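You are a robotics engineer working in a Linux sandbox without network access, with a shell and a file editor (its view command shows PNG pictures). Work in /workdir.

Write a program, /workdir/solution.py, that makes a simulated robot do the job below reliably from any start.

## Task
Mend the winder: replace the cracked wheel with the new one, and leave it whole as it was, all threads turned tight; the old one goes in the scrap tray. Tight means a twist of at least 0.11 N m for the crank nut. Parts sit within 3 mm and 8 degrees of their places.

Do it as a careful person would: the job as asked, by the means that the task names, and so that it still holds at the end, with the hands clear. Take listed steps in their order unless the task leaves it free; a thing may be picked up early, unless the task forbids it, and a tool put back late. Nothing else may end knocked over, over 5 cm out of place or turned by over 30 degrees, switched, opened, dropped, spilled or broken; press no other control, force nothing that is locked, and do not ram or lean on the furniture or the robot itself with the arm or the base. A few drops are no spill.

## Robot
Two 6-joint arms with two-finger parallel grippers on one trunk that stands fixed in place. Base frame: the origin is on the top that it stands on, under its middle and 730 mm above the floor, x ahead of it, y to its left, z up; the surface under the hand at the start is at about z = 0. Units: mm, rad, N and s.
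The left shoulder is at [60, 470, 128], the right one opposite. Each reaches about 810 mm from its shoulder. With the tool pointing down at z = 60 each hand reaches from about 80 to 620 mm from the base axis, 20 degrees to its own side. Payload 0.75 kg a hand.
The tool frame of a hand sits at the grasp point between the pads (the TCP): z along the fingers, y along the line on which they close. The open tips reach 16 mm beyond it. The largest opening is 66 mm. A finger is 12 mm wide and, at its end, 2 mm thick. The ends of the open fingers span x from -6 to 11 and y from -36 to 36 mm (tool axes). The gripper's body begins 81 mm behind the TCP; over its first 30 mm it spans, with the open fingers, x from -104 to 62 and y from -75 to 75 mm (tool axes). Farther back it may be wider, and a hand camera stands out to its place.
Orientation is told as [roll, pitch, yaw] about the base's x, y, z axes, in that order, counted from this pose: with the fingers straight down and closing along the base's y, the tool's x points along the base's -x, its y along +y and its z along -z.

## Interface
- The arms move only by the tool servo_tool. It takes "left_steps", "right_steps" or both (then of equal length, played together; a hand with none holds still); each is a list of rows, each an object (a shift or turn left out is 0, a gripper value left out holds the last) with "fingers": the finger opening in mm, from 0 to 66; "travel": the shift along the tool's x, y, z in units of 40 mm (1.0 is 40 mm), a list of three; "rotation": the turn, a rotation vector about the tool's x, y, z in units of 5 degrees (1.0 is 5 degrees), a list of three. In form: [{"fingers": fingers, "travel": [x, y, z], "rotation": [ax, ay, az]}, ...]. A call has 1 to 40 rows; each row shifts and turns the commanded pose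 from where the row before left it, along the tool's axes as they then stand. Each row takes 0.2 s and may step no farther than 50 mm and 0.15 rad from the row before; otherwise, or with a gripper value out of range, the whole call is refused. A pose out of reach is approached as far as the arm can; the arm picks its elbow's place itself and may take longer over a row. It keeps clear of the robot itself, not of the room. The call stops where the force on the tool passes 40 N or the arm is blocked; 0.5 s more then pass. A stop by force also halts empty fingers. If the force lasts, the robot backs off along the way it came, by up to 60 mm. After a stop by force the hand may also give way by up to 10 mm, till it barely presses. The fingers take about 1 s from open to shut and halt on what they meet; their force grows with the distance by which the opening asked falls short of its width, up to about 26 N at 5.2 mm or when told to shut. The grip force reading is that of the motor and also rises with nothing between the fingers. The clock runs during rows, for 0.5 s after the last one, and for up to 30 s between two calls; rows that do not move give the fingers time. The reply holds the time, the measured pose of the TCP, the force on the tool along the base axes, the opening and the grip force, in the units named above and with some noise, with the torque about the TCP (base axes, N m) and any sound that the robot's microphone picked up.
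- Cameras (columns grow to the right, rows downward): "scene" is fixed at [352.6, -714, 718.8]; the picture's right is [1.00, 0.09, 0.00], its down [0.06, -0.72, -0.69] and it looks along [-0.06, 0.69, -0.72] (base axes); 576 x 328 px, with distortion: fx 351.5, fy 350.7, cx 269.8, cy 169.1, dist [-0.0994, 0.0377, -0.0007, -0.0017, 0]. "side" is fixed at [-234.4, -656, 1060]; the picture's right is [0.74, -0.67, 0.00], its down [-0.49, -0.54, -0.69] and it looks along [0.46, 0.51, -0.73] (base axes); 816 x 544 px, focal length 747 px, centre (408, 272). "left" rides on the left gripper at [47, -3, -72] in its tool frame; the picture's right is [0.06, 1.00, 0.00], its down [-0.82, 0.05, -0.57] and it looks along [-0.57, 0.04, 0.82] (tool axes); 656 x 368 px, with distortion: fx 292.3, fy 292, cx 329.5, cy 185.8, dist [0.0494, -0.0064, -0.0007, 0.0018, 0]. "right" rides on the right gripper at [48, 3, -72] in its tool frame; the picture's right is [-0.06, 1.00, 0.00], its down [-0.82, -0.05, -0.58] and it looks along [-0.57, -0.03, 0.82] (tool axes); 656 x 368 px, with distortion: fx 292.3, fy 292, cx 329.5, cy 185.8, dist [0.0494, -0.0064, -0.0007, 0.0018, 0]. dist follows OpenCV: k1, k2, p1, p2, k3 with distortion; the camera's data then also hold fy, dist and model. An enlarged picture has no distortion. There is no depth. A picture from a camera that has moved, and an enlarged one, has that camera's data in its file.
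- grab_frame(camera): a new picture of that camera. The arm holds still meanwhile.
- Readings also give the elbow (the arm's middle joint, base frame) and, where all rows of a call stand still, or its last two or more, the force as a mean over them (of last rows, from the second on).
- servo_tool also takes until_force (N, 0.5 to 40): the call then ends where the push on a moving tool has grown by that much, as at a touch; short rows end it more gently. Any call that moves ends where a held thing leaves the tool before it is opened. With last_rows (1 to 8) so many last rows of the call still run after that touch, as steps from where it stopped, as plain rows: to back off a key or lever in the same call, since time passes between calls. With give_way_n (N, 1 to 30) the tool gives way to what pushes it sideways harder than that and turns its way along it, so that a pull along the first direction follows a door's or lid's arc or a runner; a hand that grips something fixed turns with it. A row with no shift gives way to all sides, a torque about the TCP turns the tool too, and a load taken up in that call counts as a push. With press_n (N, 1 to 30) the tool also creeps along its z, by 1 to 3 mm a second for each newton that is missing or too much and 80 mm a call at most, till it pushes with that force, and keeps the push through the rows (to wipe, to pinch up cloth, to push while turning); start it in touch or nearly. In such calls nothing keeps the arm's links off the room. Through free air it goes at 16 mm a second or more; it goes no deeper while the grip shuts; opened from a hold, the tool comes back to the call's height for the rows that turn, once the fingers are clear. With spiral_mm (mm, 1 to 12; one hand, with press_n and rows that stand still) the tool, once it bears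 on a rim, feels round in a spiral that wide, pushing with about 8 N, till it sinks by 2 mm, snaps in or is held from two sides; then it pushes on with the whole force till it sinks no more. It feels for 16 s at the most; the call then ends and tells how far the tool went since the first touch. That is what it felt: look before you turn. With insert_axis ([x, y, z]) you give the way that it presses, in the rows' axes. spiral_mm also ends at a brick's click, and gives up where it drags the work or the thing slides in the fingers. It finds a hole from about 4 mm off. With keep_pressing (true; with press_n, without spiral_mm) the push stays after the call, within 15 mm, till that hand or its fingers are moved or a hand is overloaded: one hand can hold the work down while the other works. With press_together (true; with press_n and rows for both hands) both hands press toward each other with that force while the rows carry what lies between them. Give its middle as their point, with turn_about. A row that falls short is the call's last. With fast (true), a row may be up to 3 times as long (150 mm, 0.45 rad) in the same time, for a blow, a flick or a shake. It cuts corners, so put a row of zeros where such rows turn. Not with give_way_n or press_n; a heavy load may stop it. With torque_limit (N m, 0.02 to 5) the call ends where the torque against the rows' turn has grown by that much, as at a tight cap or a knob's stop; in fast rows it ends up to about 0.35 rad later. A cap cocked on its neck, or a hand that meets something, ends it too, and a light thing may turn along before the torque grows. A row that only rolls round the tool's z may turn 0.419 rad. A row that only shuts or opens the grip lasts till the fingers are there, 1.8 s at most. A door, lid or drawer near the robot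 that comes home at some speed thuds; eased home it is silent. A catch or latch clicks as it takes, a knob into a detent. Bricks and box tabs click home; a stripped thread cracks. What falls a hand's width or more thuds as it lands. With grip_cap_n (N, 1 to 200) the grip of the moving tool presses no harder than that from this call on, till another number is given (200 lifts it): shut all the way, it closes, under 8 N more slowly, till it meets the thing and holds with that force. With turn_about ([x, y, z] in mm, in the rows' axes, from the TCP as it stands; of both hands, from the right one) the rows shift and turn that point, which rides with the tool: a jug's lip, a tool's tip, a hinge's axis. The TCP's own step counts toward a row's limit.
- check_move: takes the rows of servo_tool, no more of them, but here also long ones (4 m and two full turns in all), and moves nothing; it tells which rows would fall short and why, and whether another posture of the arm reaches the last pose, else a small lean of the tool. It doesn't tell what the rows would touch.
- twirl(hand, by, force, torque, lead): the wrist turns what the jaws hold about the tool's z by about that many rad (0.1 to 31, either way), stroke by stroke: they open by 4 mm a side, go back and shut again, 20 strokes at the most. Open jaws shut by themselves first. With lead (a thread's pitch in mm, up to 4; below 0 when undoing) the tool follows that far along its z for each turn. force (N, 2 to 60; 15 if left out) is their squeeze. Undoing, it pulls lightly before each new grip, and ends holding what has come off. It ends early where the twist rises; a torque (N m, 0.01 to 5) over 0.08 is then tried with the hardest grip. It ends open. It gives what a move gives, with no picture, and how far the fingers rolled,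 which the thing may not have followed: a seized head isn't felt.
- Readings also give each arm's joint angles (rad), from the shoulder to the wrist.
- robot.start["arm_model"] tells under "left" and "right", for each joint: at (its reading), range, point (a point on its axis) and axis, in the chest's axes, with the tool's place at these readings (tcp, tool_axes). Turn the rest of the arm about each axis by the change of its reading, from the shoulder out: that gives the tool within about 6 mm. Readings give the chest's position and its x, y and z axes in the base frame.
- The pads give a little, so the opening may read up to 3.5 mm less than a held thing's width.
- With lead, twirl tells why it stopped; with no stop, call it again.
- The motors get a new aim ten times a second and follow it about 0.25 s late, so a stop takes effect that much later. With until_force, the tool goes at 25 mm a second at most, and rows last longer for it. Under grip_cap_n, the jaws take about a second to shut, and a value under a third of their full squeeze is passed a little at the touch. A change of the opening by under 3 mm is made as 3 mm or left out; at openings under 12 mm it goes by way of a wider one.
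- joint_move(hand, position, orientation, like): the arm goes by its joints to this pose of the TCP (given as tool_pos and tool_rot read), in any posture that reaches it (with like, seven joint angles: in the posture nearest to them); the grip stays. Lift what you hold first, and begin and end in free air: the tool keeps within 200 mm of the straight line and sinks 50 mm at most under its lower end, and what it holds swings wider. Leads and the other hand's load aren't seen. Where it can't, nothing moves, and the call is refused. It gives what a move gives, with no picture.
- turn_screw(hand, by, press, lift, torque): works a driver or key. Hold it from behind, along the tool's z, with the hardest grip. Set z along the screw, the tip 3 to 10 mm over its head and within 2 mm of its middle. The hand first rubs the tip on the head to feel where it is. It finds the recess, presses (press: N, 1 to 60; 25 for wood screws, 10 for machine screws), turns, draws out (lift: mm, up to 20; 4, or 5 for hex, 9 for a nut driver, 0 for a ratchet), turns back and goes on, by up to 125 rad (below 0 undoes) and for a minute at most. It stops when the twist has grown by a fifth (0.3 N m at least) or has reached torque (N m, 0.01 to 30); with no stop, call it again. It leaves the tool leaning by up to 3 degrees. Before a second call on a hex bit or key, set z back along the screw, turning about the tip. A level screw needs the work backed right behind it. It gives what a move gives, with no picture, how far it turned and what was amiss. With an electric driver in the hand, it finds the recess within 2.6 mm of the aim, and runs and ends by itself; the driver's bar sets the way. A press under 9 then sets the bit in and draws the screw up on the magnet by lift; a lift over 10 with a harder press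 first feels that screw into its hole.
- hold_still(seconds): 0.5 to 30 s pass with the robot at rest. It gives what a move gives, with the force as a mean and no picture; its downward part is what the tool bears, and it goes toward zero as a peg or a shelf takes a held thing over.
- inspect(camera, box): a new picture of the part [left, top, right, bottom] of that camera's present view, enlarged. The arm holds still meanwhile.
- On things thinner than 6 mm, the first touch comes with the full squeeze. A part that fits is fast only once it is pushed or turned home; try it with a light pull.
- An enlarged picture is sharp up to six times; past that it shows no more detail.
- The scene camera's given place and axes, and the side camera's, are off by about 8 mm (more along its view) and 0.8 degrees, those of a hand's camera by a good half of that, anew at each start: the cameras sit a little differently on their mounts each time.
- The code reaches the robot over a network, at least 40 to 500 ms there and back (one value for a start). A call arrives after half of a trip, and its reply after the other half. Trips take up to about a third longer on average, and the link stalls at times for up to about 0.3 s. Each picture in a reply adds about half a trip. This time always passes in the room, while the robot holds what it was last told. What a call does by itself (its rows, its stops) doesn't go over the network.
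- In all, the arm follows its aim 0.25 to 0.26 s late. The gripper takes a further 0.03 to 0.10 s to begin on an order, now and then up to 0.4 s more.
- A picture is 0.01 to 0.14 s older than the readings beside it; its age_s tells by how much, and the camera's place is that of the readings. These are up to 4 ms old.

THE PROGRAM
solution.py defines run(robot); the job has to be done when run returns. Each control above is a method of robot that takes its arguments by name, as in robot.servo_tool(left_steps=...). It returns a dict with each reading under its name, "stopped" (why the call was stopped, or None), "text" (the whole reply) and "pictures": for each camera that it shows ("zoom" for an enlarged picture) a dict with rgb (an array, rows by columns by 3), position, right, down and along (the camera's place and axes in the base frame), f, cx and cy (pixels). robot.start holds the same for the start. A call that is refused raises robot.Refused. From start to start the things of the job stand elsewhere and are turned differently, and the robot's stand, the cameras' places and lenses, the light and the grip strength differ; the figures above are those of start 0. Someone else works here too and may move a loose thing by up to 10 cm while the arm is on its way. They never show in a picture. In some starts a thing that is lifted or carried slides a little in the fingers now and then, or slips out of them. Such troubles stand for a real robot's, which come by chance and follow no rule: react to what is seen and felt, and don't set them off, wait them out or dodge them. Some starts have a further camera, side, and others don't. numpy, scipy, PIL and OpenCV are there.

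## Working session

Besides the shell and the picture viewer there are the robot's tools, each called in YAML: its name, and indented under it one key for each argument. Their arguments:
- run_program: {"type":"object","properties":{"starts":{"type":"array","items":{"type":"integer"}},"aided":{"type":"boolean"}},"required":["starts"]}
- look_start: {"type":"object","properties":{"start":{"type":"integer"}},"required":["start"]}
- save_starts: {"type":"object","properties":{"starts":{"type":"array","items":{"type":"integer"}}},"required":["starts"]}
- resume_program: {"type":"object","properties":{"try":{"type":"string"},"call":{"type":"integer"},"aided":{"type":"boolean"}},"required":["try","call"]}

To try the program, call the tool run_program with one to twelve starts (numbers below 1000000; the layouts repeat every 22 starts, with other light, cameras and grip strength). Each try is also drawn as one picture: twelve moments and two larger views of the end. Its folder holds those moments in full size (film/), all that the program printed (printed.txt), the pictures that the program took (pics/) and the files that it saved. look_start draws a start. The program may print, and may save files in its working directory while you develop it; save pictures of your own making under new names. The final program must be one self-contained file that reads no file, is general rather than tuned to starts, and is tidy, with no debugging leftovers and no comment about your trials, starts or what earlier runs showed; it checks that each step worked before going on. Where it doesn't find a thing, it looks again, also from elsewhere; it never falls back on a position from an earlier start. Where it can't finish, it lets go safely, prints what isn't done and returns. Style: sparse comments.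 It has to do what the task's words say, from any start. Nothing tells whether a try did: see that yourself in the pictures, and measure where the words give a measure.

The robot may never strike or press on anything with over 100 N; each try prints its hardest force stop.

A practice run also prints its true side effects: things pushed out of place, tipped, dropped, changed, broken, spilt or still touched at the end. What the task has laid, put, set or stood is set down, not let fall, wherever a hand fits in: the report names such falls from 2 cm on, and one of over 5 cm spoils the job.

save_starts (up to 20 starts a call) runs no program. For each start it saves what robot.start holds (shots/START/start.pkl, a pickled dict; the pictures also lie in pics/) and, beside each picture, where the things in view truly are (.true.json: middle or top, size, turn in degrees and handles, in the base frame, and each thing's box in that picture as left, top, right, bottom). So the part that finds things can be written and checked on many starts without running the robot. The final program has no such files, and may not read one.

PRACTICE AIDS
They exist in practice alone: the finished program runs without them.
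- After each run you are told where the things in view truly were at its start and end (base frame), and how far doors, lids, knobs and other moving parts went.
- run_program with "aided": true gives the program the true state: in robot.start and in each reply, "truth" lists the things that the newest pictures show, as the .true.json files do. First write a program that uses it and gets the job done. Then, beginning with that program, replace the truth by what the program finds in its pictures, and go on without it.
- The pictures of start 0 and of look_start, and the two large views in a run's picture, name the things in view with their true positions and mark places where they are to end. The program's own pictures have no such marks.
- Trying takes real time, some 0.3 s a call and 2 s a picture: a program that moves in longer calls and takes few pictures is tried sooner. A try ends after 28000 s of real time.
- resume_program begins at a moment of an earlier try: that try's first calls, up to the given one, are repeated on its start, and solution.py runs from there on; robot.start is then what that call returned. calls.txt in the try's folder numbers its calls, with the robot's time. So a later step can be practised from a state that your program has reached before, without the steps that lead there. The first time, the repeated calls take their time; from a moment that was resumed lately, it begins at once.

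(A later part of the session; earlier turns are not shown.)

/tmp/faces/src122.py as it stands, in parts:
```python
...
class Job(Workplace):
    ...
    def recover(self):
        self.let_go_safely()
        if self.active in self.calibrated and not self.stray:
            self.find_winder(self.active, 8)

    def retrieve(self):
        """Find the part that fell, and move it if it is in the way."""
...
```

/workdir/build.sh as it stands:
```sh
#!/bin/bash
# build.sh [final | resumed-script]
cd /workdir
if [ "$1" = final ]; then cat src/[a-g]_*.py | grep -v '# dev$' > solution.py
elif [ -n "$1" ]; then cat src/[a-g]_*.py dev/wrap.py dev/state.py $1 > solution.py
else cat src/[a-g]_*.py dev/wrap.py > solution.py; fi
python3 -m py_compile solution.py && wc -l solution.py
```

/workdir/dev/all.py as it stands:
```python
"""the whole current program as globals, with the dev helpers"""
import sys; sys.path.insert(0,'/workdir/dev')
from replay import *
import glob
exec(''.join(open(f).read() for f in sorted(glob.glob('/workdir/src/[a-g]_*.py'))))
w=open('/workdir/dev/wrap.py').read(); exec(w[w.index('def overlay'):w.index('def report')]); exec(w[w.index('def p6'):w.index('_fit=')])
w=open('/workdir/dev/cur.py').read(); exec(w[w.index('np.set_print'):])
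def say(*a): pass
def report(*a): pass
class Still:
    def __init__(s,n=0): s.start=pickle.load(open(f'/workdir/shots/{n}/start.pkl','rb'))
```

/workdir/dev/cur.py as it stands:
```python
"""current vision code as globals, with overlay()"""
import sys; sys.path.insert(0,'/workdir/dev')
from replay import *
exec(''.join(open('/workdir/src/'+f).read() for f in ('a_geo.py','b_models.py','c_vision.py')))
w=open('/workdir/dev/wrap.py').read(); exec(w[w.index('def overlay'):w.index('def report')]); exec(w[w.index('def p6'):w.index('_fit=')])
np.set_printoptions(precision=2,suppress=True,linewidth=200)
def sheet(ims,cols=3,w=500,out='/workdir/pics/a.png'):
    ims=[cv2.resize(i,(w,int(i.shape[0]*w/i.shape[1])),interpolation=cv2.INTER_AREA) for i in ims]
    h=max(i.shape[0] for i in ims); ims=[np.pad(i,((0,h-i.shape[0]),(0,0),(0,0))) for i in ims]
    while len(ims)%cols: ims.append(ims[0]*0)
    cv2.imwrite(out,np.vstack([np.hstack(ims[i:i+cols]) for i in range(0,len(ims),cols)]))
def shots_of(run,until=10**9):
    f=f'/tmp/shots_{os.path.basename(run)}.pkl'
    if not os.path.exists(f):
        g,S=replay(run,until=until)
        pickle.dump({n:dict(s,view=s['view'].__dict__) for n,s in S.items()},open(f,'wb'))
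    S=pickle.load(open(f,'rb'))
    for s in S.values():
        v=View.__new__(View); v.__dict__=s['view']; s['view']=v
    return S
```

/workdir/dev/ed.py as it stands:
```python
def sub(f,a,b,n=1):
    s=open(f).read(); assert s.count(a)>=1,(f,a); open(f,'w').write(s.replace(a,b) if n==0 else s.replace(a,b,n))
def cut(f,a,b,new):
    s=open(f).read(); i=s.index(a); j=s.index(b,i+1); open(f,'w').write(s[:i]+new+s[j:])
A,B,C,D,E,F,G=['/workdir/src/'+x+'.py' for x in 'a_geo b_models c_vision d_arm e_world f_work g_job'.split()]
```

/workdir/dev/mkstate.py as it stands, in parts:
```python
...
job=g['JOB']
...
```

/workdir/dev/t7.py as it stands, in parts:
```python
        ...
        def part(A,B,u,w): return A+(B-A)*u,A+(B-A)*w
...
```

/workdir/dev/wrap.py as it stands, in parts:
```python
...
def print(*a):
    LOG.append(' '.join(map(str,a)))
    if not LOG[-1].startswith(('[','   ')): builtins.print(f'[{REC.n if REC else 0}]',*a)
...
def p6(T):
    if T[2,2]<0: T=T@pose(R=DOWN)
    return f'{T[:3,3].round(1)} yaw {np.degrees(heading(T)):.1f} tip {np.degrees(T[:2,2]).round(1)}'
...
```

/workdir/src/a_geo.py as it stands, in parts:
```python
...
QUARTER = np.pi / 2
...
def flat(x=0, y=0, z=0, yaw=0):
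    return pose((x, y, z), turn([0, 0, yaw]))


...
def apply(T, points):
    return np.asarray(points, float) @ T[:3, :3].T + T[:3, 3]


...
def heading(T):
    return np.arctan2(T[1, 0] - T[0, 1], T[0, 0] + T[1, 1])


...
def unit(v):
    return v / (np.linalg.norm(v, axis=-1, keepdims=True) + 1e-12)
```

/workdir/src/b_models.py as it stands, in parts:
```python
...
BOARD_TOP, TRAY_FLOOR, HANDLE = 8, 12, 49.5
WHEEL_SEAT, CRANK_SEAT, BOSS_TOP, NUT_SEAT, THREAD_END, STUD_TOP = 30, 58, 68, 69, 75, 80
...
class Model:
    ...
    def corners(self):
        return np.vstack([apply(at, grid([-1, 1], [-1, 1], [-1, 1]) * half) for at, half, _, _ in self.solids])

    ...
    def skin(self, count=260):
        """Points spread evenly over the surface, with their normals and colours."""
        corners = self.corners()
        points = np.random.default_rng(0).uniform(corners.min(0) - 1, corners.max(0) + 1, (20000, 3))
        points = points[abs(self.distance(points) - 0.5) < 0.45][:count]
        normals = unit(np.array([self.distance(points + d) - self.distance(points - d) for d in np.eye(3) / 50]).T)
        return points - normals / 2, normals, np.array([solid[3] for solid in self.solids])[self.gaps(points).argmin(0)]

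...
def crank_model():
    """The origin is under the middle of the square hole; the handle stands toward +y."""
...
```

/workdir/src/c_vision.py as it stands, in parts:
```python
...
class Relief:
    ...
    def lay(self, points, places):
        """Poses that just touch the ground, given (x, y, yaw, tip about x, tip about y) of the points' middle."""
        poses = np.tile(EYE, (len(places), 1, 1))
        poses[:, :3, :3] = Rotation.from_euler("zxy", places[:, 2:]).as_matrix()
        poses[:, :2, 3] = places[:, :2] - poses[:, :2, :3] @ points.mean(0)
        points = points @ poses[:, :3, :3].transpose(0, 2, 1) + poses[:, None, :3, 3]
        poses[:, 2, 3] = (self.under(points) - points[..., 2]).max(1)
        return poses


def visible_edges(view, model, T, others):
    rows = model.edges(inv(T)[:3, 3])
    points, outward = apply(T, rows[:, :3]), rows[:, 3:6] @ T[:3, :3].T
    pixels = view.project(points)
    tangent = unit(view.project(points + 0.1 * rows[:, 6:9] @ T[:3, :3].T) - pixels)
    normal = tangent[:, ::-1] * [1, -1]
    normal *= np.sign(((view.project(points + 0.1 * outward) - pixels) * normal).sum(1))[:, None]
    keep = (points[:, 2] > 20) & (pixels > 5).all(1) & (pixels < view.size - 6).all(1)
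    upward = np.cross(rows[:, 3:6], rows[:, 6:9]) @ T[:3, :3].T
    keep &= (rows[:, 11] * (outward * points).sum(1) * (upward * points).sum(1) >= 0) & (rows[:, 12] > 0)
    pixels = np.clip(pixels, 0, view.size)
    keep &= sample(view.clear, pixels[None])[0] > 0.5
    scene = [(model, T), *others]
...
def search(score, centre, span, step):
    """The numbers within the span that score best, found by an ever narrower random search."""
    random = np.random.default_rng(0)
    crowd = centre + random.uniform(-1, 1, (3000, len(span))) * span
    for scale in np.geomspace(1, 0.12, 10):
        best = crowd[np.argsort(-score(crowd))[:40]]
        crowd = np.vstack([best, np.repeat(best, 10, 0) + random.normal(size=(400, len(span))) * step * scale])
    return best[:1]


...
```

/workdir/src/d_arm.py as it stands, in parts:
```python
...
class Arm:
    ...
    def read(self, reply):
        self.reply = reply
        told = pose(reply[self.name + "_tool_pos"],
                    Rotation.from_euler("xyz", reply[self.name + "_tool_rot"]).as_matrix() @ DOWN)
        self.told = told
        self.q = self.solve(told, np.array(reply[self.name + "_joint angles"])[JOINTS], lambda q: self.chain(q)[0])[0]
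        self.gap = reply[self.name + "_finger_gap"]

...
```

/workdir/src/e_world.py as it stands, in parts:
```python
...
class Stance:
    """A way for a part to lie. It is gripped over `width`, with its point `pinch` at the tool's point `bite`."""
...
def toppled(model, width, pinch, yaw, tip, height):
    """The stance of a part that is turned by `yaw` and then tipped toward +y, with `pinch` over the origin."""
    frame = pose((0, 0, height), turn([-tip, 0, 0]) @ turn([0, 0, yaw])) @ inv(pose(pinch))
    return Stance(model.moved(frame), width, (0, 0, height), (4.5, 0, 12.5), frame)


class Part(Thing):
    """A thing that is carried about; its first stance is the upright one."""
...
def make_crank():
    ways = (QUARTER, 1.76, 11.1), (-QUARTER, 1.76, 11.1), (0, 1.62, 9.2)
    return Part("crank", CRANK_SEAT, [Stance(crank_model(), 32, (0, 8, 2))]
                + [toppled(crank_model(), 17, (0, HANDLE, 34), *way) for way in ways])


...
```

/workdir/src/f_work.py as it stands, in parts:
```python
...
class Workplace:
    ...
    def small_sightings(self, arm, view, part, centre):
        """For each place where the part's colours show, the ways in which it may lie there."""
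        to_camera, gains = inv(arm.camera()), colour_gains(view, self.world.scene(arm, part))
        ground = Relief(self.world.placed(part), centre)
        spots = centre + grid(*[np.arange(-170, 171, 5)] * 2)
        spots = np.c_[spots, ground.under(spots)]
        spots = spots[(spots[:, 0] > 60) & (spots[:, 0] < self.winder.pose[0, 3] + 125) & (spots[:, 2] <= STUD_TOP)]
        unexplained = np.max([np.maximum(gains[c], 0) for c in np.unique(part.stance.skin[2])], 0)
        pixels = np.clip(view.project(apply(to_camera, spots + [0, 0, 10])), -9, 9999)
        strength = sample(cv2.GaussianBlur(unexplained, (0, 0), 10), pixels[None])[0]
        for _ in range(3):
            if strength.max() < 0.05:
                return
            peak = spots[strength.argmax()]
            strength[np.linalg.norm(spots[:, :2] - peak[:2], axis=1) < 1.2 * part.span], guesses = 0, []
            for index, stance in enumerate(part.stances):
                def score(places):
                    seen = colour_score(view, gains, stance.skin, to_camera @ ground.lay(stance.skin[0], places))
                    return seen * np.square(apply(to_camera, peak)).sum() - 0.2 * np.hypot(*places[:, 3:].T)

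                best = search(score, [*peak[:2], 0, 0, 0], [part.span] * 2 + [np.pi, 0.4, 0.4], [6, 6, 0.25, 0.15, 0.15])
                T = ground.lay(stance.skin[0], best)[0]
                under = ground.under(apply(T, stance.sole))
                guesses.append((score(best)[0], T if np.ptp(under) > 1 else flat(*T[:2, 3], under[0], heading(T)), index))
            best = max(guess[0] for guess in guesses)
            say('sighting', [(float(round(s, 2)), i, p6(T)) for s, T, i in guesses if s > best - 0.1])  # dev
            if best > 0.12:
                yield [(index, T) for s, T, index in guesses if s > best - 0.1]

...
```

View /workdir/pics/a.png

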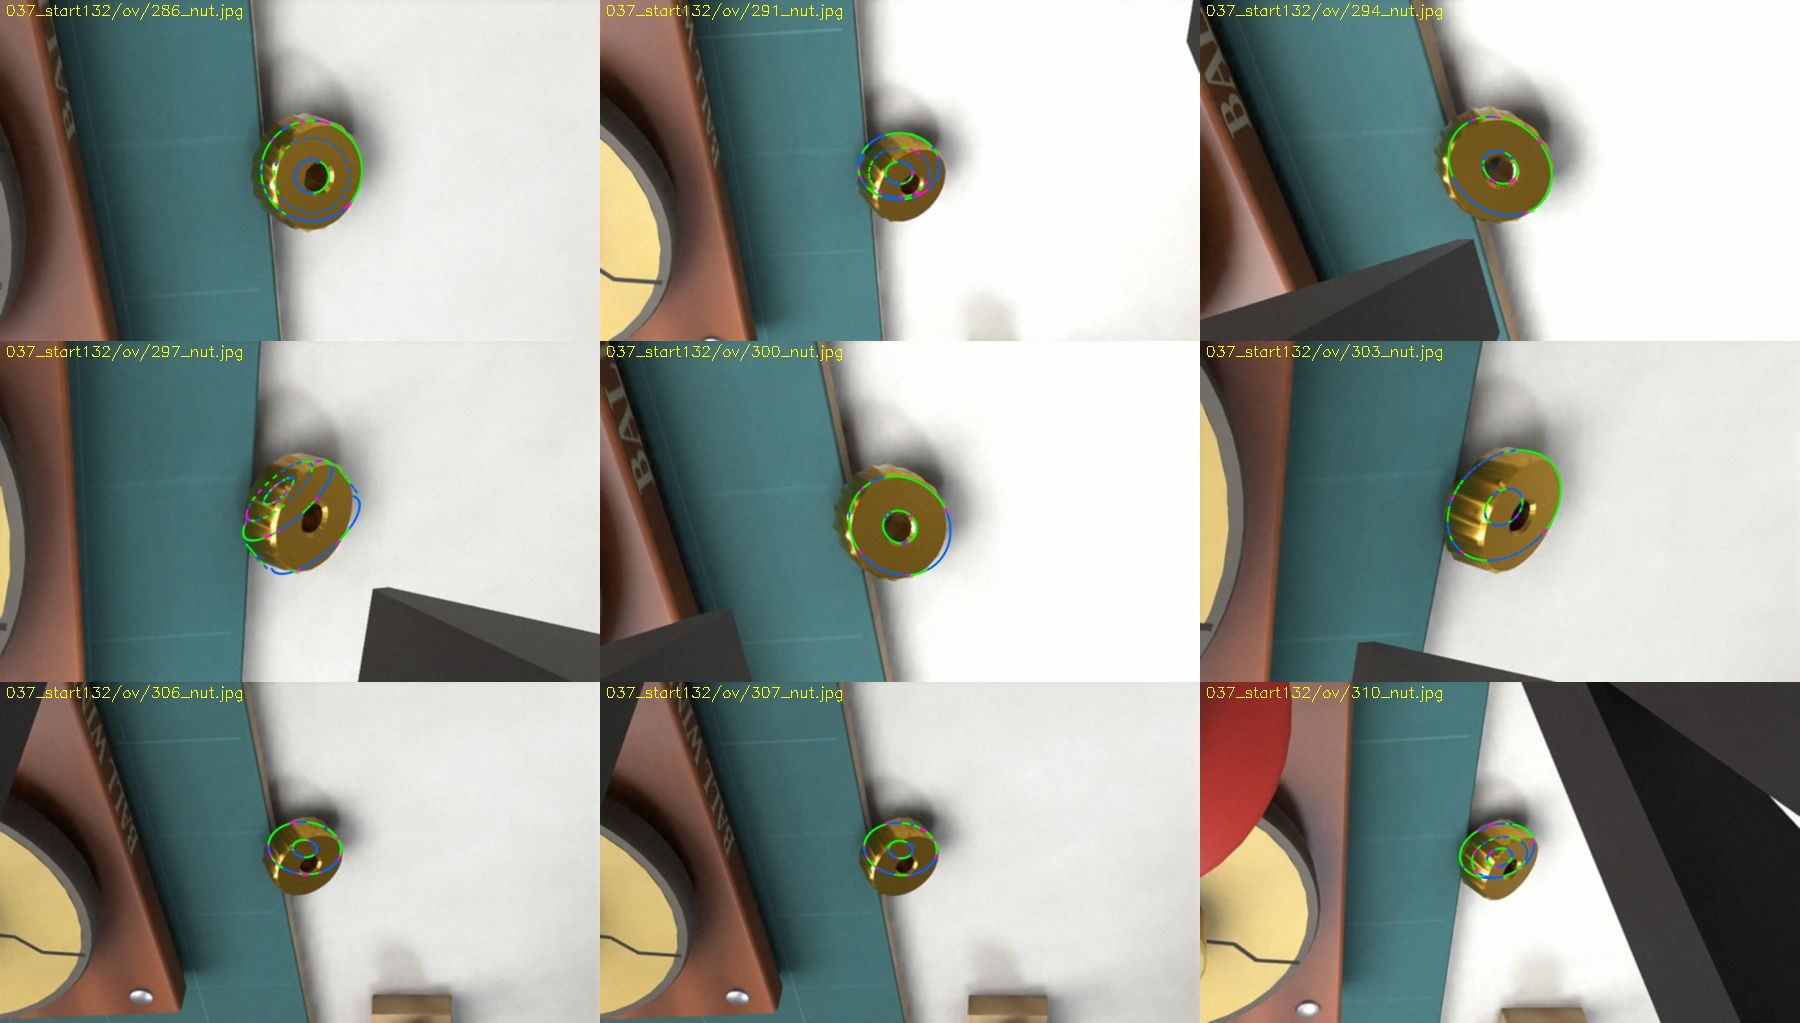

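```bash
cd /workdir && python3 - <<'E'
exec(open('/workdir/dev/ed.py').read())
sub(C,'''        poses[:, 2, 3] = (self.under(points) - points[..., 2]).max(1)
        return poses
''','''        poses[:, 2, 3] = (self.under(points) - points[..., 2]).max(1)
        return poses

    def ways_to_lie(self, stance, place):
        """Level; and where there is a step in the ground, also as given and propped up on that step."""
        T = self.lay(stance.skin[0], place[None])[0]
        sole = apply(T, stance.sole)[:, :2]
        offsets = sole - sole.mean(0)
        near = self.under(np.vstack([sole, sole + 10 * unit(offsets)])).reshape(2, -1)
        poses = [flat(*T[:2, 3], z, heading(T)) for z in {near[0].max(), near.min()}]
        if np.ptp(near) > 1:
            uphill = unit((near - near.mean()).sum(0) @ offsets)
            tips = np.arcsin(min(1.25 * np.ptp(near) / np.ptp(offsets @ uphill), 0.8)) * uphill[::-1] * [1, -1]
            poses += [T, self.lay(stance.skin[0], np.r_[place[:3], tips][None])[0]]
        return poses
''')
sub(F,'''                best = search(score, [*peak[:2], 0, 0, 0], [part.span] * 2 + [np.pi, 0.4, 0.4], [6, 6, 0.25, 0.15, 0.15])
                T = ground.lay(stance.skin[0], best)[0]
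                under = ground.under(apply(T, stance.sole))
                guesses.append((score(best)[0], T if np.ptp(under) > 1 else flat(*T[:2, 3], under[0], heading(T)), index))
''','''                span = [part.span, part.span, np.pi, 0.4, 0.4]
                value, place = search(score, [*peak[:2], 0, 0, 0], span, [6, 6, 0.25, 0.15, 0.15])
                guesses += [(value, T, index) for T in ground.ways_to_lie(stance, place)]
''')
sub(C,'''    """The numbers within the span that score best, found by an ever narrower random search."""''','''    """The best score and the numbers that give it, found by an ever narrower random search."""''')
sub(C,'''    return best[:1]
''','''    return score(best[:1])[0], best[0]
''')
sub(E,'''    ways = (QUARTER, 1.76, 11.1), (-QUARTER, 1.76, 11.1), (0, 1.62, 9.2)
    return Part("crank", CRANK_SEAT, [Stance(crank_model(), 32, (0, 8, 2))]
                + [toppled(crank_model(), 17, (0, HANDLE, 34), *way) for way in ways])
''','''    m = crank_model()
    on_side = [toppled(m, 17, (0, HANDLE, 34), yaw, 1.76, 11.1) for yaw in (QUARTER, -QUARTER)]
    return Part("crank", CRANK_SEAT, [Stance(m, 32, (0, 8, 2)), *on_side, toppled(m, 32, (0, 4, 7), 0, 1.62, 56)])
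''')
E
python3 - <<'E'
exec(open('/workdir/dev/all.py').read())
c=make_crank()
for s in c.stances: print(s.model.corners().min(0), s.model.corners().max(0), s.pinch)
E
time python3 dev/t40.py 037_start132 nut 285 290 293 296 299 302 2>&1 | cut -c1-200 | grep -v sighting
```

```text
[-16. -17.   0.] [16. 60. 52.] (0, 8, 2)
[-10.5  -36.4   -0.73] [66.5  19.3  33.21] (0, 0, 11.1)
[-66.5  -36.4   -0.73] [10.5  19.3  33.21] (0, 0, 11.1)
[-16.    -9.75  -0.25] [16.   43.13 77.32] (0, 0, 56)
[8, 10, 13, 76, 78, 81, 103, 121, 150, 181, 249, 285, 288, 290, 293, 296, 299, 302, 305, 309, 313, 315, 318, 321, 323, 326, 329, 332, 335, 338, 342, 346, 348, 351, 354, 356, 359, 362, 365, 368, 371, 3
shot 285 [259.3 -33.2 172.9] yaw 89.7 tip [-0.2  0.1]
     fit 285 0 55 0.57 [256.3  -2.9   0.1] yaw 46.6 tip [ 0. -0.]
     fit 285 0 58 0.6 [256.4  -2.8   0.5] yaw 46.6 tip [-0.2 -0.7]
     fit 285 0 82 0.85 [261.1  -4.    7. ] yaw 46.0 tip [-24.    2.4]
     fit 285 1 84 0.47 [255.7  -5.6   0. ] yaw -36.7 tip [0. 0.]
     fit 285 1 102 0.59 [255.1  -6.3  -0.4] yaw -36.2 tip [ 8.4 16.7]
     fit 285 1 92 0.61 [259.9  -8.    5.1] yaw -41.1 tip [-27.9   5.3]
     fit 285 2 59 0.55 [256.2  -2.7   0.1] yaw -95.6 tip [ 0. -0.]
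     fit 285 2 83 0.77 [256.5  -2.7   5.7] yaw -95.6 tip [ 0.5 -5.5]
     fit 285 2 79 0.78 [260.1  -3.8  10.5] yaw -95.3 tip [-25.1  -1.5]
     fit 286 0 43 0.45 [255.9  -2.9   0.1] yaw 46.6 tip [ 0. -0.]
     fit 286 0 42 0.44 [256.6  -2.4   0.5] yaw 46.6 tip [-0.2 -0.7]
     fit 286 0 76 0.79 [261.4  -3.8   6.3] yaw 46.4 tip [-27.3   1.6]
     fit 286 1 50 0.35 [258.5  -0.7   0.1] yaw -42.2 tip [-0. -0.]
     fit 286 1 66 0.45 [255.1  -7.2   0.9] yaw -38.8 tip [ 8.3 16.3]
     fit 286 1 48 0.44 [261.5  -7.3   0.5] yaw -37.8 tip [-30.5   2. ]
     fit 286 2 57 0.53 [256.   -2.7   0. ] yaw -95.6 tip [-0.  0.]
     fit 286 2 53 0.49 [256.2  -2.9   0.3] yaw -95.6 tip [-1.2  0.2]
     fit 286 2 66 0.65 [260.   -3.5   8.4] yaw -95.9 tip [-27.4   1. ]
  t 4.5
shot 290 [ 259.7 -127.   178.9] yaw 89.9 tip [-0.4 -0.2]
     fit 290 0 65 0.68 [258.1  -0.9   0.1] yaw -79.4 tip [ 0. -0.]
     fit 290 0 61 0.64 [258.3  -2.9   2.2] yaw -79.6 tip [ 5.5 14.3]
     fit 290 0 80 0.83 [261.4  -1.8   3.2] yaw -80.2 tip [-30.2   0.1]
     fit 290 1 105 0.52 [255.4  -3.9  -0.1] yaw -44.5 tip [0. 0.]
     fit 290 1 114 0.58 [255.2  -4.3  -1.4] yaw -44.7 tip [1.3 6.2]
     fit 290 1 119 0.63 [261.9  -3.8  -3. ] yaw -39.8 tip [-27.6   8.5]
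     fit 290 2 78 0.69 [256.1  -4.1   0.2] yaw -87.9 tip [ 0. -0.]
     fit 290 2 78 0.69 [255.5  -5.1   2.7] yaw -87.9 tip [ 2.9 -2.5]
     fit 290 2 95 0.82 [259.8  -1.8   5.8] yaw -88.5 tip [-31.4   2. ]
     fit 291 0 43 0.45 [257.2  -7.4  -0.1] yaw -79.4 tip [-0.  0.]
     fit 291 0 39 0.41 [259.   -2.7   3.2] yaw -79.6 tip [ 5.3 13.1]
     fit 291 0 89 0.93 [261.4  -1.4   3.1] yaw -80.0 tip [-30.3  -0.6]
     fit 291 1 57 0.39 [257.1  -3.8  -0.3] yaw -51.2 tip [0. 0.]
     fit 291 1 69 0.49 [256.6  -1.7  -4.6] yaw -46.3 tip [-0.3  4.7]
     fit 291 1 58 0.4 [260.5  -7.4  -1.9] yaw -45.3 tip [-28.1   7.8]
     fit 291 2 54 0.45 [258.1  -6.1  -0.2] yaw -87.9 tip [-0.  0.]
     fit 291 2 56 0.46 [258.3  -5.9  -0.9] yaw -87.8 tip [-1.4  1.4]
     fit 291 2 72 0.66 [259.8  -1.4   5.6] yaw -87.8 tip [-30.3  -0.5]
  t 4.3
shot 293 [174.5 -36.4 173.3] yaw 90.1 tip [-0.  0.]
     fit 293 0 73 0.76 [254.7  -2.    0. ] yaw -106.7 tip [-0. -0.]
     fit 293 0 68 0.71 [251.4  -4.5   3.5] yaw -106.8 tip [7.8 4.4]
     fit 293 0 81 0.84 [261.   -2.7   5.7] yaw -108.0 tip [-30.1   3. ]
     fit 293 1 83 0.55 [259.4  -1.1  -0.1] yaw -91.0 tip [-0.  0.]
     fit 293 2 75 0.74 [255.7  -1.2  -0. ] yaw -98.3 tip [ 0. -0.]
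     fit 293 2 63 0.62 [251.5  -8.3   7.2] yaw -98.2 tip [ 8.7 17.4]
     fit 293 2 76 0.75 [259.1  -2.6   9.1] yaw -100.0 tip [-28.3  -1.3]
     fit 294 0 49 0.51 [255.3  -2.   -0.1] yaw -106.7 tip [-0. -0.]
     fit 294 0 38 0.4 [252.5  -4.6   3.7] yaw -106.6 tip [6.3 6.5]
     fit 294 0 82 0.85 [261.7  -2.1   4.9] yaw -107.4 tip [-31.1   0.7]
     fit 294 1 48 0.35 [257.4  -1.8   0.2] yaw -89.2 tip [0. 0.]
     fit 294 2 50 0.5 [255.8  -2.1   0.2] yaw -98.3 tip [0. 0.]
     fit 294 2 42 0.42 [252.1  -8.    5.2] yaw -98.2 tip [ 8.9 17.8]
     fit 294 2 70 0.69 [258.9  -3.2   9.6] yaw -100.7 tip [-27.6   1.5]
  t 3.5
shot 296 [319.3 -35.1 171.9] yaw 89.8 tip [0.1 0.6]
     fit 296 0 61 0.64 [258.1  -2.5   0.3] yaw 80.7 tip [ 0. -0.]
     fit 296 0 60 0.62 [258.2  -2.8   0.7] yaw 80.7 tip [0.1 0.6]
     fit 296 0 83 0.86 [262.4  -3.1   4.8] yaw 81.0 tip [-30.6  -0.4]
     fit 296 1 98 0.54 [258.7  -4.6  -0.2] yaw 19.6 tip [-0.  0.]
     fit 296 1 109 0.58 [260.1  -5.4  -1.8] yaw 16.8 tip [-8.3  5.1]
     fit 296 1 106 0.56 [264.6  -3.3  -0.7] yaw 19.7 tip [-28.5  -4. ]
     fit 296 2 69 0.61 [257.2  -1.6   0.3] yaw 77.9 tip [ 0. -0.]
     fit 296 2 72 0.64 [257.3  -1.8   0.7] yaw 77.9 tip [0.8 0.2]
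     fit 296 2 81 0.74 [261.4  -4.2   9.5] yaw 77.5 tip [-23.9   0.5]
     fit 297 0 33 0.34 [258.1  -2.4   0. ] yaw 80.7 tip [0. 0.]
     fit 297 0 44 0.46 [258.2  -6.    0.3] yaw 80.7 tip [0.1 0.7]
     fit 297 0 90 0.94 [261.9  -2.7   3.4] yaw 80.9 tip [-30.3  -0.4]
     fit 297 1 67 0.48 [258.4  -4.3  -0.1] yaw 22.6 tip [ 0. -0.]
     fit 297 1 62 0.43 [260.1  -5.3  -0.3] yaw 20.1 tip [-8.5  5.4]
     fit 297 1 78 0.54 [265.   -3.4   1.2] yaw 25.2 tip [-27.4  -6.9]
     fit 297 2 42 0.4 [257.1  -1.1  -0.2] yaw 78.0 tip [-0.  0.]
     fit 297 2 41 0.39 [257.1  -1.5   0.3] yaw 78.0 tip [0.8 0.2]
     fit 297 2 76 0.71 [261.6  -4.3  10. ] yaw 77.5 tip [-27.6   1.7]
  t 5.1
shot 299 [208.9 -35.1 173.8] yaw 90.1 tip [0.1 0.2]
     fit 299 0 67 0.7 [255.3  -2.6   0.1] yaw 28.0 tip [-0. -0.]
     fit 299 0 72 0.75 [255.6  -2.8   2.5] yaw 28.0 tip [-1.7 -1.4]
     fit 299 0 84 0.88 [261.   -2.6   4.9] yaw 27.8 tip [-28.9   0.8]
     fit 299 1 88 0.53 [258.   -1.5  -0. ] yaw -59.8 tip [0. 0.]
     fit 299 1 108 0.6 [255.2  -4.6  -2.1] yaw -53.3 tip [ 6.3 13.9]
     fit 299 1 82 0.52 [264.4  -1.8   1.9] yaw -66.3 tip [-22.8  15.9]
     fit 299 2 71 0.66 [255.8  -2.    0.1] yaw 36.1 tip [ 0. -0.]
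     fit 299 2 71 0.66 [255.7  -2.2   0.6] yaw 36.1 tip [-0.1  0.8]
     fit 299 2 76 0.75 [259.   -2.7   9. ] yaw 36.9 tip [-25.8  -3.4]
     fit 300 0 54 0.56 [254.6  -2.    0.1] yaw 28.0 tip [-0. -0.]
     fit 300 0 57 0.59 [254.9  -2.5   0.8] yaw 28.0 tip [-1.9  1.4]
     fit 300 0 77 0.8 [260.9  -3.3   7. ] yaw 27.7 tip [-28.8   1.3]
     fit 300 1 47 0.34 [261.2  -8.9   0.2] yaw -60.0 tip [-0. -0.]
     fit 300 1 70 0.46 [253.7  -7.3   3.6] yaw -58.4 tip [ 8.6 15. ]
     fit 300 1 42 0.36 [257.6  -8.2   2.4] yaw -60.7 tip [-25.5  14.1]
     fit 300 2 52 0.52 [255.8  -1.7  -0.3] yaw 36.1 tip [ 0. -0.]
     fit 300 2 51 0.51 [255.6  -1.9   0.4] yaw 36.1 tip [-0.1  0.8]
     fit 300 2 74 0.73 [259.2  -2.1   7.5] yaw 36.9 tip [-24.5  -3.6]
  t 5.0
shot 302 [363.3 -35.6 174.4] yaw 89.5 tip [-1.6 -2.7]
     fit 302 0 63 0.66 [259.4  -4.4   0.1] yaw 101.0 tip [ 0. -0.]
     fit 302 0 63 0.66 [259.9  -4.6   0.6] yaw 101.0 tip [-0.7  0. ]
     fit 302 0 76 0.79 [263.6  -4.5   7.3] yaw 101.1 tip [-23.9  -0.3]
     fit 302 1 91 0.46 [258.8  -4.8  -0.2] yaw 22.1 tip [-0.  0.]
     fit 302 1 109 0.57 [259.2  -6.   -1.1] yaw 19.7 tip [-3.2  6. ]
     fit 302 1 113 0.59 [264.6  -3.6   0.1] yaw 22.2 tip [-28.2  -4.5]
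     fit 302 2 64 0.59 [257.1  -1.7   0.2] yaw 87.0 tip [ 0. -0.]
     fit 302 2 66 0.61 [257.2  -1.7   0.5] yaw 87.0 tip [0.6 0.3]
     fit 302 2 83 0.74 [262.4  -4.6   9.8] yaw 87.3 tip [-22.8  -0.9]
     fit 303 0 42 0.44 [258.4  -5.2  -0.1] yaw 101.0 tip [-0.  0.]
     fit 303 0 40 0.42 [259.   -5.4   0.9] yaw 101.0 tip [-0.7  0. ]
     fit 303 0 62 0.65 [263.   -4.2   6.2] yaw 100.6 tip [-28.    1.9]
     fit 303 1 51 0.34 [258.1  -4.4  -0. ] yaw 21.8 tip [ 0. -0.]
     fit 303 1 59 0.35 [259.8  -6.4   0.8] yaw 21.1 tip [-2.9  5.3]
     fit 303 1 64 0.38 [265.5  -4.1   2.6] yaw 22.7 tip [-27.8  -5.2]
     fit 303 2 48 0.42 [258.4  -4.1  -0. ] yaw 87.0 tip [ 0. -0.]
     fit 303 2 44 0.4 [257.4  -1.6   0.5] yaw 87.0 tip [0.6 0.3]
     fit 303 2 72 0.67 [260.1  -3.    6. ] yaw 87.2 tip [-30.2  -0.6]
  t 5.1
real	2m37.635s
user	2m30.056s
sys	0m6.529s
```

```bash
cd /workdir && cat dev/mkstate.py dev/replay.py; ls runs/037_start132 | head; sed -n 276,288p runs/037_start132/calls.txt
```

```text
"""mkstate.py RUN N: state of the job just before call N+1 -> dev/state.py"""
import sys,zlib,base64,gc
sys.path.insert(0,'/workdir/dev')
from replay import *
run,N=sys.argv[1],int(sys.argv[2])
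g,_=replay(run,until=N)
job=g['JOB']
items=job.arms+job.world.things
def plain(v):
    if any(v is x for x in items): return ('@',v.name)
    if isinstance(v,dict): return {plain(k):plain(x) for k,x in v.items()}
    if isinstance(v,(list,tuple)): return type(v)(plain(x) for x in v)
    if v is None or isinstance(v,(np.ndarray,np.generic,int,float,str,bool)): return v
    raise TypeError
def fields(o,skip=()):
    d={}
    for k,v in o.__dict__.items():
        if k in skip: continue
        try: d[k]=plain(v)
        except TypeError: pass
    return d
st=dict(pickle.loads(zlib.decompress(base64.b64decode(g['STATE'])))['start'] if g.get('STATE') else load(run)[0])
st['pictures']={c:dict(p,rgb=np.zeros_like(p['rgb'])) for c,p in st['pictures'].items()}
for x in job.arms: x.reply={k:v for k,v in x.reply.items() if k!='pictures'}
S=dict(start=st,n=N,items={x.name:fields(x,('patterns','yaws')) for x in items},job=fields(job,('arms',)),cov=job.world.cov,slots={x.name:job.world.slot[x] for x in items})
open('/workdir/dev/state.py','w').write('STATE='+repr(base64.b64encode(zlib.compress(pickle.dumps(S))))+'\n')
print('state at',g['REC'].n,list(S['job']))
"""Offline replay: exec a run's own solution.py against its recorded replies; keeps (n, view, camera pose in winder frame)."""
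import pickle, cv2, numpy as np, os, sys, io, contextlib
class Stop(BaseException): pass
def load(run):
    st,log=pickle.load(open(f'{run}/rec.pkl','rb'))
    for name,k,r in log:
        for p in r.get('pictures',{}).values():
            if p['rgb'].ndim<3: p['rgb']=cv2.imdecode(p['rgb'],1)
    return st,log
def replay(run,src=None,quiet=True,until=10**9):
    st,log=load(run)
    class Fake:
        start=st; Refused=type('Refused',(Exception,),{}); i=0
        def __getattr__(s,name):
            def call(**k):
                if s.i>=len(log) or g['REC'].n>=until:
                    for a,c in g.get('CMD',[]): a.command=c
                    raise Stop('end')
                g['CMD']=[(a,a.command) for a in getattr(g.get('JOB'),'arms',[])]
                n,kk,r=log[s.i]; s.i+=1
                if n!=name: raise Stop(f'call {s.i}: {name} vs {n}')
                if 'refused' in r: raise s.Refused(r['refused'])
                return r
            return call
    g={'__name__':'sol'}
    cwd=os.getcwd(); code=open(src or f'{run}/solution.py').read()
    os.makedirs('/tmp/rp',exist_ok=True); os.chdir('/tmp/rp')
    exec(code,g)
    shots={}
    oc=g['World'].observe
    def obs(self,arm,view,thing,*a,**k):
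        ok=oc(self,arm,view,thing,*a,**k)
        shots[g['REC'].n]=dict(view=view,cam=arm.camera(),tool=arm.tool(),gap=arm.gap,poses={t.name:t.pose for t in self.things})
        return ok
    g['World'].observe=obs
    op=g['Arm'].picture
    def pic(arm,*a,**k):
        v=op(arm,*a,**k); W=g.get('WORLD')
        shots[g['REC'].n]=dict(view=v,cam=arm.camera(),tool=arm.tool(),gap=arm.gap,poses={t.name:t.pose for t in W.things} if W else {})
        return v
    g['Arm'].picture=pic
    oi=g['World'].__init__
    def init(self,*a): oi(self,*a); g['WORLD']=self
    g['World'].__init__=init
    g['pickle']=type('P',(),dict(dump=staticmethod(lambda *a:None),dumps=staticmethod(pickle.dumps),loads=staticmethod(pickle.loads),load=staticmethod(pickle.load)))
    oj=g['Job'].__init__
    def jinit(self,*a): g['JOB']=self; oj(self,*a)
    g['Job'].__init__=jinit
    try:
        with contextlib.redirect_stdout(io.StringIO()) if quiet else contextlib.nullcontext(): g['run'](Fake())
    except Stop as e:
        if str(e)!='end': print('replay:',e)
    os.chdir(cwd)
    return g,shots
def rect(g,shot,at,half,step=0.06,grid=5):
    v=shot['view']; line=np.arange(-half,half,step)
    P=np.stack([*np.meshgrid(line,-line),np.zeros((len(line),)*2)],-1)
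    px=v.project(g['apply'](g['inv'](shot['cam'])@at,P))
    im=g['sample'](v.rgb,px)[...,::-1].astype(np.uint8).copy()
    for k in np.arange(-(half//grid)*grid,half,grid):
        c=int(round((k+half)/step))
        for j in range(0,len(line),12):
            im[j:j+2,c:c+1]=(255,0,0) if k else (0,0,255); im[c:c+1,j:j+2]=(255,0,0) if k else (0,0,255)
    return im
calls.txt
film
film.png
log.txt
ov
pics
printed.txt
rec.pkl
solution.py
276 493.0 s servo_tool
277 494.4 s servo_tool
278 496.2 s servo_tool
279 500.0 s servo_tool
280 501.8 s servo_tool
281 503.6 s servo_tool
282 503.7 s grab_frame
283 505.1 s servo_tool
284 508.2 s servo_tool
285 508.2 s grab_frame
286 509.8 s inspect
287 513.1 s servo_tool
288 513.1 s grab_frame
```

```bash
cd /workdir && python3 dev/mkstate.py runs/037_start132 282 && cat > dev/r1.py <<'E'
def resumed(job):
    part = job.stray
    for k in range(3):
        try: job.retrieve(); break
        except (Trouble, job.robot.Refused) as e:
            print('TROUBLE', e); job.recover()
    print('RETRIEVED' if job.stray is None else 'LOST', part.name, part.toppled, part.pose is not None and p6(part.pose))
E
./build.sh dev/r1.py
```

```text
state at 282 ['left', 'right', 'board', 'winder', 'tray', 'nut', 'crank', 'old_wheel', 'new_wheel', 'mounted', 'active', 'stray', 'nut_arm', 'calibrated', 'scrapped', 'tight', 'straight']
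2093 solution.py
```

resume_program:
  try: "037_start132"
  call: 282

```text
start 132: the program ran to its end; ended at 549 s after 27 calls; force stops 0; side effects: none; picture: runs/038_start132/film.png
truly, at the start (base frame, mm): new wheel middle [375.0, 227.0, 27.0], turned 173.0 degrees; crank middle [372.0, 12.0, 84.0], turned 90.0 degrees; crank nut middle [372.0, -10.0, 76.0], turned -90.0 degrees; cracked wheel middle [372.0, -10.0, 49.0], turned -90.0 degrees; scrap tray top [372.0, -310.0, 12.0], turned -90.0 degrees; winder base middle [372.0, -60.0, 87.0], turned -90.0 degrees; parts board middle [372.0, -60.0, 4.0], turned -90.0 degrees; scrap tray middle [372.0, -310.0, 23.0], turned -90.0 degrees; winder leaflet middle [632.0, -41.0, 133.0], turned -89.0 degrees
truly, at the end (base frame, mm): new wheel middle [375.0, 227.0, 27.0], turned 173.0 degrees; crank middle [223.0, 127.0, 26.0], turned -94.0 degrees; crank nut middle [227.0, -150.0, 7.0], turned 34.0 degrees; cracked wheel middle [370.0, -12.0, 49.0], turned -89.0 degrees; scrap tray top [372.0, -310.0, 12.0], turned -90.0 degrees; winder base middle [370.0, -62.0, 87.0], turned -89.0 degrees; parts board middle [372.0, -60.0, 4.0], turned -90.0 degrees; scrap tray middle [372.0, -310.0, 23.0], turned -90.0 degrees; winder leaflet middle [632.0, -41.0, 133.0], turned -89.0 degrees
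[309] RETRIEVED nut 0 [ 231.7 -150.9    0. ] yaw 75.5 tip [0. 0.]
```

```bash
cd /workdir && cut -c1-210 runs/038_start132/log.txt | grep -v guess
```

```text
[285 508s] sighting [(0.52, 0, '[257.6  -2.5   0. ] yaw -71.8 tip [0. 0.]'), (0.52, 0, '[257.6  -2.5   1.2] yaw -71.8 tip [4.7 4.3]'), (0.52, 0, '[261.3  -2.    4.1] yaw -72.0 tip [-25.9   0.2]'), (0.57, 1, '[2
[286 508s] see nut: n 74 share 0.77 d [-1.1 -2.  -1.2] [-1.8 -2.9 -0. ] sd [0.5 1.  1.3] [0.9 1.  5.8]
[286 508s]     nut [261.   -3.4   5.7] yaw 75.1 tip [-29.    0.9] | tool [258.7 -33.9 171.7] yaw 89.7 tip [-0.1  0.3]
[286 508s] roughness [53.  4.] [-0.19 -0.54  0.82]
[289 519s] see nut: n 92 share 0.96 d [ 1.6  1.4 -1.4] [-1.2 -1.6  0. ] sd [0.2 0.3 0.4] [0.4 0.4 5.8]
[289 519s]     nut [261.1  -2.    4.1] yaw 75.4 tip [-30.3  -0.4] | tool [240.  -15.1  72.6] yaw 124.4 tip [-19.8 -14.3]
[289 519s] roughness [59.  4.] [-0.37 -0.45  0.81]
[292 523s] settled in 3 [0.1 0.4 1. ] [-6. -0. -9.]
[300 532s] settled in 8 [ 0.6  0.4 -2.8] [-3.  0. -1.]
[300 532s] pick [-0.01 -0.62 -2.79  0.   -0.    0.  ]
[304 542s] see held nut: n 84 share 0.99 d [-0.1  0.   0. ] [ 0.3  0.4 -0. ] sd [0.2 0.2 0.2] [0.3 0.3 1.7]
[304 542s]     grip [-3.3 -3.1 21.6] yaw 45.0 tip [-12.8 -12. ]
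[306 545s] settled in 2 [-1.4  2.3  0.4] [12.  1.  8.]
[307 546s] set down [ 231.7 -150.9   -0.3] yaw 75.5 tip [-0.2  0.3] -1.5 -0.3 3.8
RETRIEVED nut 0 [ 231.7 -150.9    0. ] yaw 75.5 tip [0. 0.]
[309 549s] cpu 11
```

```bash
cd /workdir && python3 dev/mkstate.py runs/037_start137 162 && ./build.sh dev/r1.py
```

```text
state at 162 ['left', 'right', 'board', 'winder', 'tray', 'nut', 'crank', 'old_wheel', 'new_wheel', 'mounted', 'active', 'stray', 'nut_arm', 'calibrated', 'scrapped', 'tight', 'straight']
2093 solution.py
```

resume_program:
  try: "037_start137"
  call: 162

```text
start 137: the program ran to its end; ended at 406 s after 40 calls; force stops 0; side effects: bw crank is still touched; picture: runs/039_start137/film.png
truly, at the start (base frame, mm): new wheel middle [301.0, 231.0, 27.0], turned -156.0 degrees; crank middle [322.0, 62.0, 84.0], turned 90.0 degrees; crank nut middle [322.0, 40.0, 76.0], turned -90.0 degrees; cracked wheel middle [322.0, 40.0, 49.0], turned -90.0 degrees; scrap tray top [322.0, -260.0, 12.0], turned -90.0 degrees; winder base middle [322.0, -10.0, 87.0], turned -90.0 degrees; parts board middle [322.0, -10.0, 4.0], turned -90.0 degrees; scrap tray middle [322.0, -260.0, 23.0], turned -90.0 degrees; winder leaflet middle [555.0, 5.0, 133.0], turned -90.0 degrees
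truly, at the end (base frame, mm): new wheel middle [301.0, 231.0, 27.0], turned -156.0 degrees; crank middle [164.0, 313.0, 49.0], turned -125.0 degrees; crank nut middle [402.0, 404.0, 7.0], turned 22.0 degrees; cracked wheel middle [322.0, 40.0, 49.0], turned -89.0 degrees; scrap tray top [322.0, -260.0, 12.0], turned -90.0 degrees; scrap tray middle [322.0, -260.0, 23.0], turned -90.0 degrees; thread reel middle [227.0, -590.0, 21.0], turned -90.0 degrees; winder base middle [322.0, -10.0, 87.0], turned -90.0 degrees; parts board middle [322.0, -10.0, 4.0], turned -90.0 degrees
rieve
    self.put_aside(arm)
    ~~~~~~~~~~~~~~^^^^^
  File "solution.py", line 1527, in put_aside
    self.park(arm, spots[np.linalg.norm(spots - arm.shoulder[:2], axis=1) > 175])
    ~~~~~~~~~^^^^^^^^^^^^^^^^^^^^^^^^^^^^^^^^^^^^^^^^^^^^^^^^^^^^^^^^^^^^^^^^^^^^
  File "solution.py", line 1521, in park
    self.set_down(arm, raised(best, heights(best).max()))
    ~~~~~~~~~~~~~^^^^^^^^^^^^^^^^^^^^^^^^^^^^^^^^^^^^^^^^
  File "solution.py", line 1488, in set_down
    arm.glide(raised(goal, wanted), pace=3, learn=False)
    ~~~~~~~~~^^^^^^^^^^^^^^^^^^^^^^^^^^^^^^^^^^^^^^^^^^^
  File "solution.py", line 870, in glide
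    self.follow(self.path(goals, pace), learn)
    ~~~~~~~~~~~^^^^^^^^^^^^^^^^^^^^^^^^^^^^^^^
  File "solution.py", line 832, in follow
    self.servo(rows[i:i + 40])
    ~~~~~~~~~~^^^^^^^^^^^^^^^^
  File "solution.py", line 799, in servo
    raise Trouble(f"the {self.name} arm was stopped: {reply['stopped'] or 'out of reach'}")
<run_path>.Trouble: the left arm was stopped: out of reach

During handling of the above exception, another exception occurred:

Traceback (most recent call last):
  File "solution.py", line 2079, in run
    if STATE: resumed(restore(REC))
              ~~~~~~~^^^^^^^^^^^^^^
  File "solution.py", line 2092, in resumed
    print('TROUBLE', e); job.recover()
                         ~~~~~~~~~~~^^
  File "solution.py", line 1952, in recover
    self.let_go_safely()
    ~~~~~~~~~~~~~~~~~~^^
  File "solution.py", line 1939, in let_go_safely
    self.put_aside(arm)
    ~~~~~~~~~~~~~~^^^^^
  File "solution.py", line 1527, in put_aside
    self.park(arm, spots[np.linalg.norm(spots - arm.shoulder[:2], axis=1) > 175])
    ~~~~~~~~~^^^^^^^^^^^^^^^^^^^^^^^^^^^^^^^^^^^^^^^^^^^^^^^^^^^^^^^^^^^^^^^^^^^^
  File "solution.py", line 1521, in park
    self.set_down(arm, raised(best, heights(best).max()))
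    ~~~~~~~~~~~~~^^^^^^^^^^^^^^^^^^^^^^^^^^^^^^^^^^^^^^^^
  File "solution.py", line 1488, in set_down
    arm.glide(raised(goal, wanted), pace=3, learn=False)
    ~~~~~~~~~^^^^^^^^^^^^^^^^^^^^^^^^^^^^^^^^^^^^^^^^^^^
  File "solution.py", line 870, in glide
    self.follow(self.path(goals, pace), learn)
    ~~~~~~~~~~~^^^^^^^^^^^^^^^^^^^^^^^^^^^^^^^
  File "solution.py", line 832, in follow
    self.servo(rows[i:i + 40])
    ~~~~~~~~~~^^^^^^^^^^^^^^^^
  File "solution.py", line 799, in servo
    raise Trouble(f"the {self.name} arm was stopped: {reply['stopped'] or 'out of reach'}")
<run_path>.Trouble: the left arm was stopped: out of reach
```

```bash
cd /workdir && cut -c1-330 runs/039_start137/log.txt | grep -v -e guess -e '^  File' -e '^    ' | head -70
```

```text
[165 323s] sighting [(0.4, 3, '[186.  158.4   0. ] yaw -18.3 tip [0. 0.]')]
[166 323s] see crank: n 87 share 0.88 d [-1.8  8.7 -1.6] [-0.2 -0.2 -4. ] sd [0.1 0.2 0.6] [0.2 0.1 0.2]
[166 323s]     crank [186.7 166.9  -0.7] yaw -22.1 tip [-0.   0.1] | tool [217.2 170.6 179.1] yaw -89.6 tip [-0.2  0.3]
[169 328s] see crank: n 95 share 0.98 d [-0.4  0.7  0.4] [-0.   0.2 -0.4] sd [0.1 0.2 0.4] [0.2 0.1 0.2]
[169 328s]     crank [186.8 167.5  -0.4] yaw -22.5 tip [0.1 0.1] | tool [184.9 162.  118.5] yaw -112.2 tip [0.1 0. ]
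[170 331s] settled in 1 [0.8 0.4 0.3] [ 0. -2.  4.]
[171 332s] settled in 1 [-0.   0.8 -0.1] [ 3. -1. -0.]
[171 332s] pick [-0.65  0.34 -0.1   0.   -0.   -0.  ]
[175 342s] see held crank: n 66 share 0.89 d [ 0.3 -0.2 -0.2] [ 0.   0.1 -0.5] sd [0.1 0.1 0.4] [0.2 0.3 0.3]
[175 342s]     grip [-0.3 -4.5 68.8] yaw -89.6 tip [-0.1  0.1]
[176 344s] settled in 1 [ 0.2 -0.2  0.9] [-2. -0. -4.]
[177 345s] set down [160.2 130.   -0.8] yaw -52.5 tip [-0.  -0.1] -1.5 -0.8 8.1
[182 353s] see crank: n 69 share 1.00 d [1.3 0.2 0.3] [ 0.  -0.6  0.3] sd [0.3 0.6 0.2] [0.3 0.3 2. ]
[182 353s]     crank [160.3 130.    0.1] yaw -51.9 tip [-0.  0.] | tool [185.7 148.5 104.8] yaw -142.6 tip [35.5 27.1]
[183 354s] settled in 1 [-0.1 -0.3  0.6] [-5.  1.  6.]
[184 356s] settled in 1 [-0.2 -0.2 -0.3] [3. 2. 2.]
[184 356s] pick [-0.1  -0.06 -0.4  -0.   -0.    0.  ]
[190 379s] settled in 2 [-0.1  0.2 -1.1] [-3.  9. -8.]
[191 381s] set down [185.3 329.9  22.8] yaw 144.2 tip [-0.6 -0.3] 16.0 22.8 1.5
[192 382s] set down [185.8 329.6  23.6] yaw 144.1 tip [-1.2 -0.3] 12.5 23.6 1.3
[193 384s] set down [182.8 329.4  24.1] yaw 144.1 tip [-1.3 -0.6] 9.0 24.1 0.9
[194 386s] set down [184.2 329.2  22.9] yaw 144.4 tip [-1.4 -1. ] 5.5 22.9 0.1
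[195 389s] set down [183.9 328.7  23.2] yaw 144.4 tip [-1.6 -1.1] 2.0 23.2 0.2
   [196] servo_tool > None left hand out of reach, approached as far as the arm can: row 9 (row 9: the arm would meet the robot's body; short by 5.0 mm and 0.017 rad)
TROUBLE the left arm was stopped: out of reach
[201 405s] settled in 2 [-1.1 -0.5 -1.3] [-5. 15. -4.]
   [202] servo_tool > None left hand out of reach, approached as far as the arm can: row 2 (row 2: the arm would meet the robot's body; short by 4.0 mm and 0.017 rad)
Traceback (most recent call last):
<run_path>.Trouble: the left arm was stopped: out of reach

During handling of the above exception, another exception occurred:

Traceback (most recent call last):
<run_path>.Trouble: the left arm was stopped: out of reach

[202 406s] cpu 22
```

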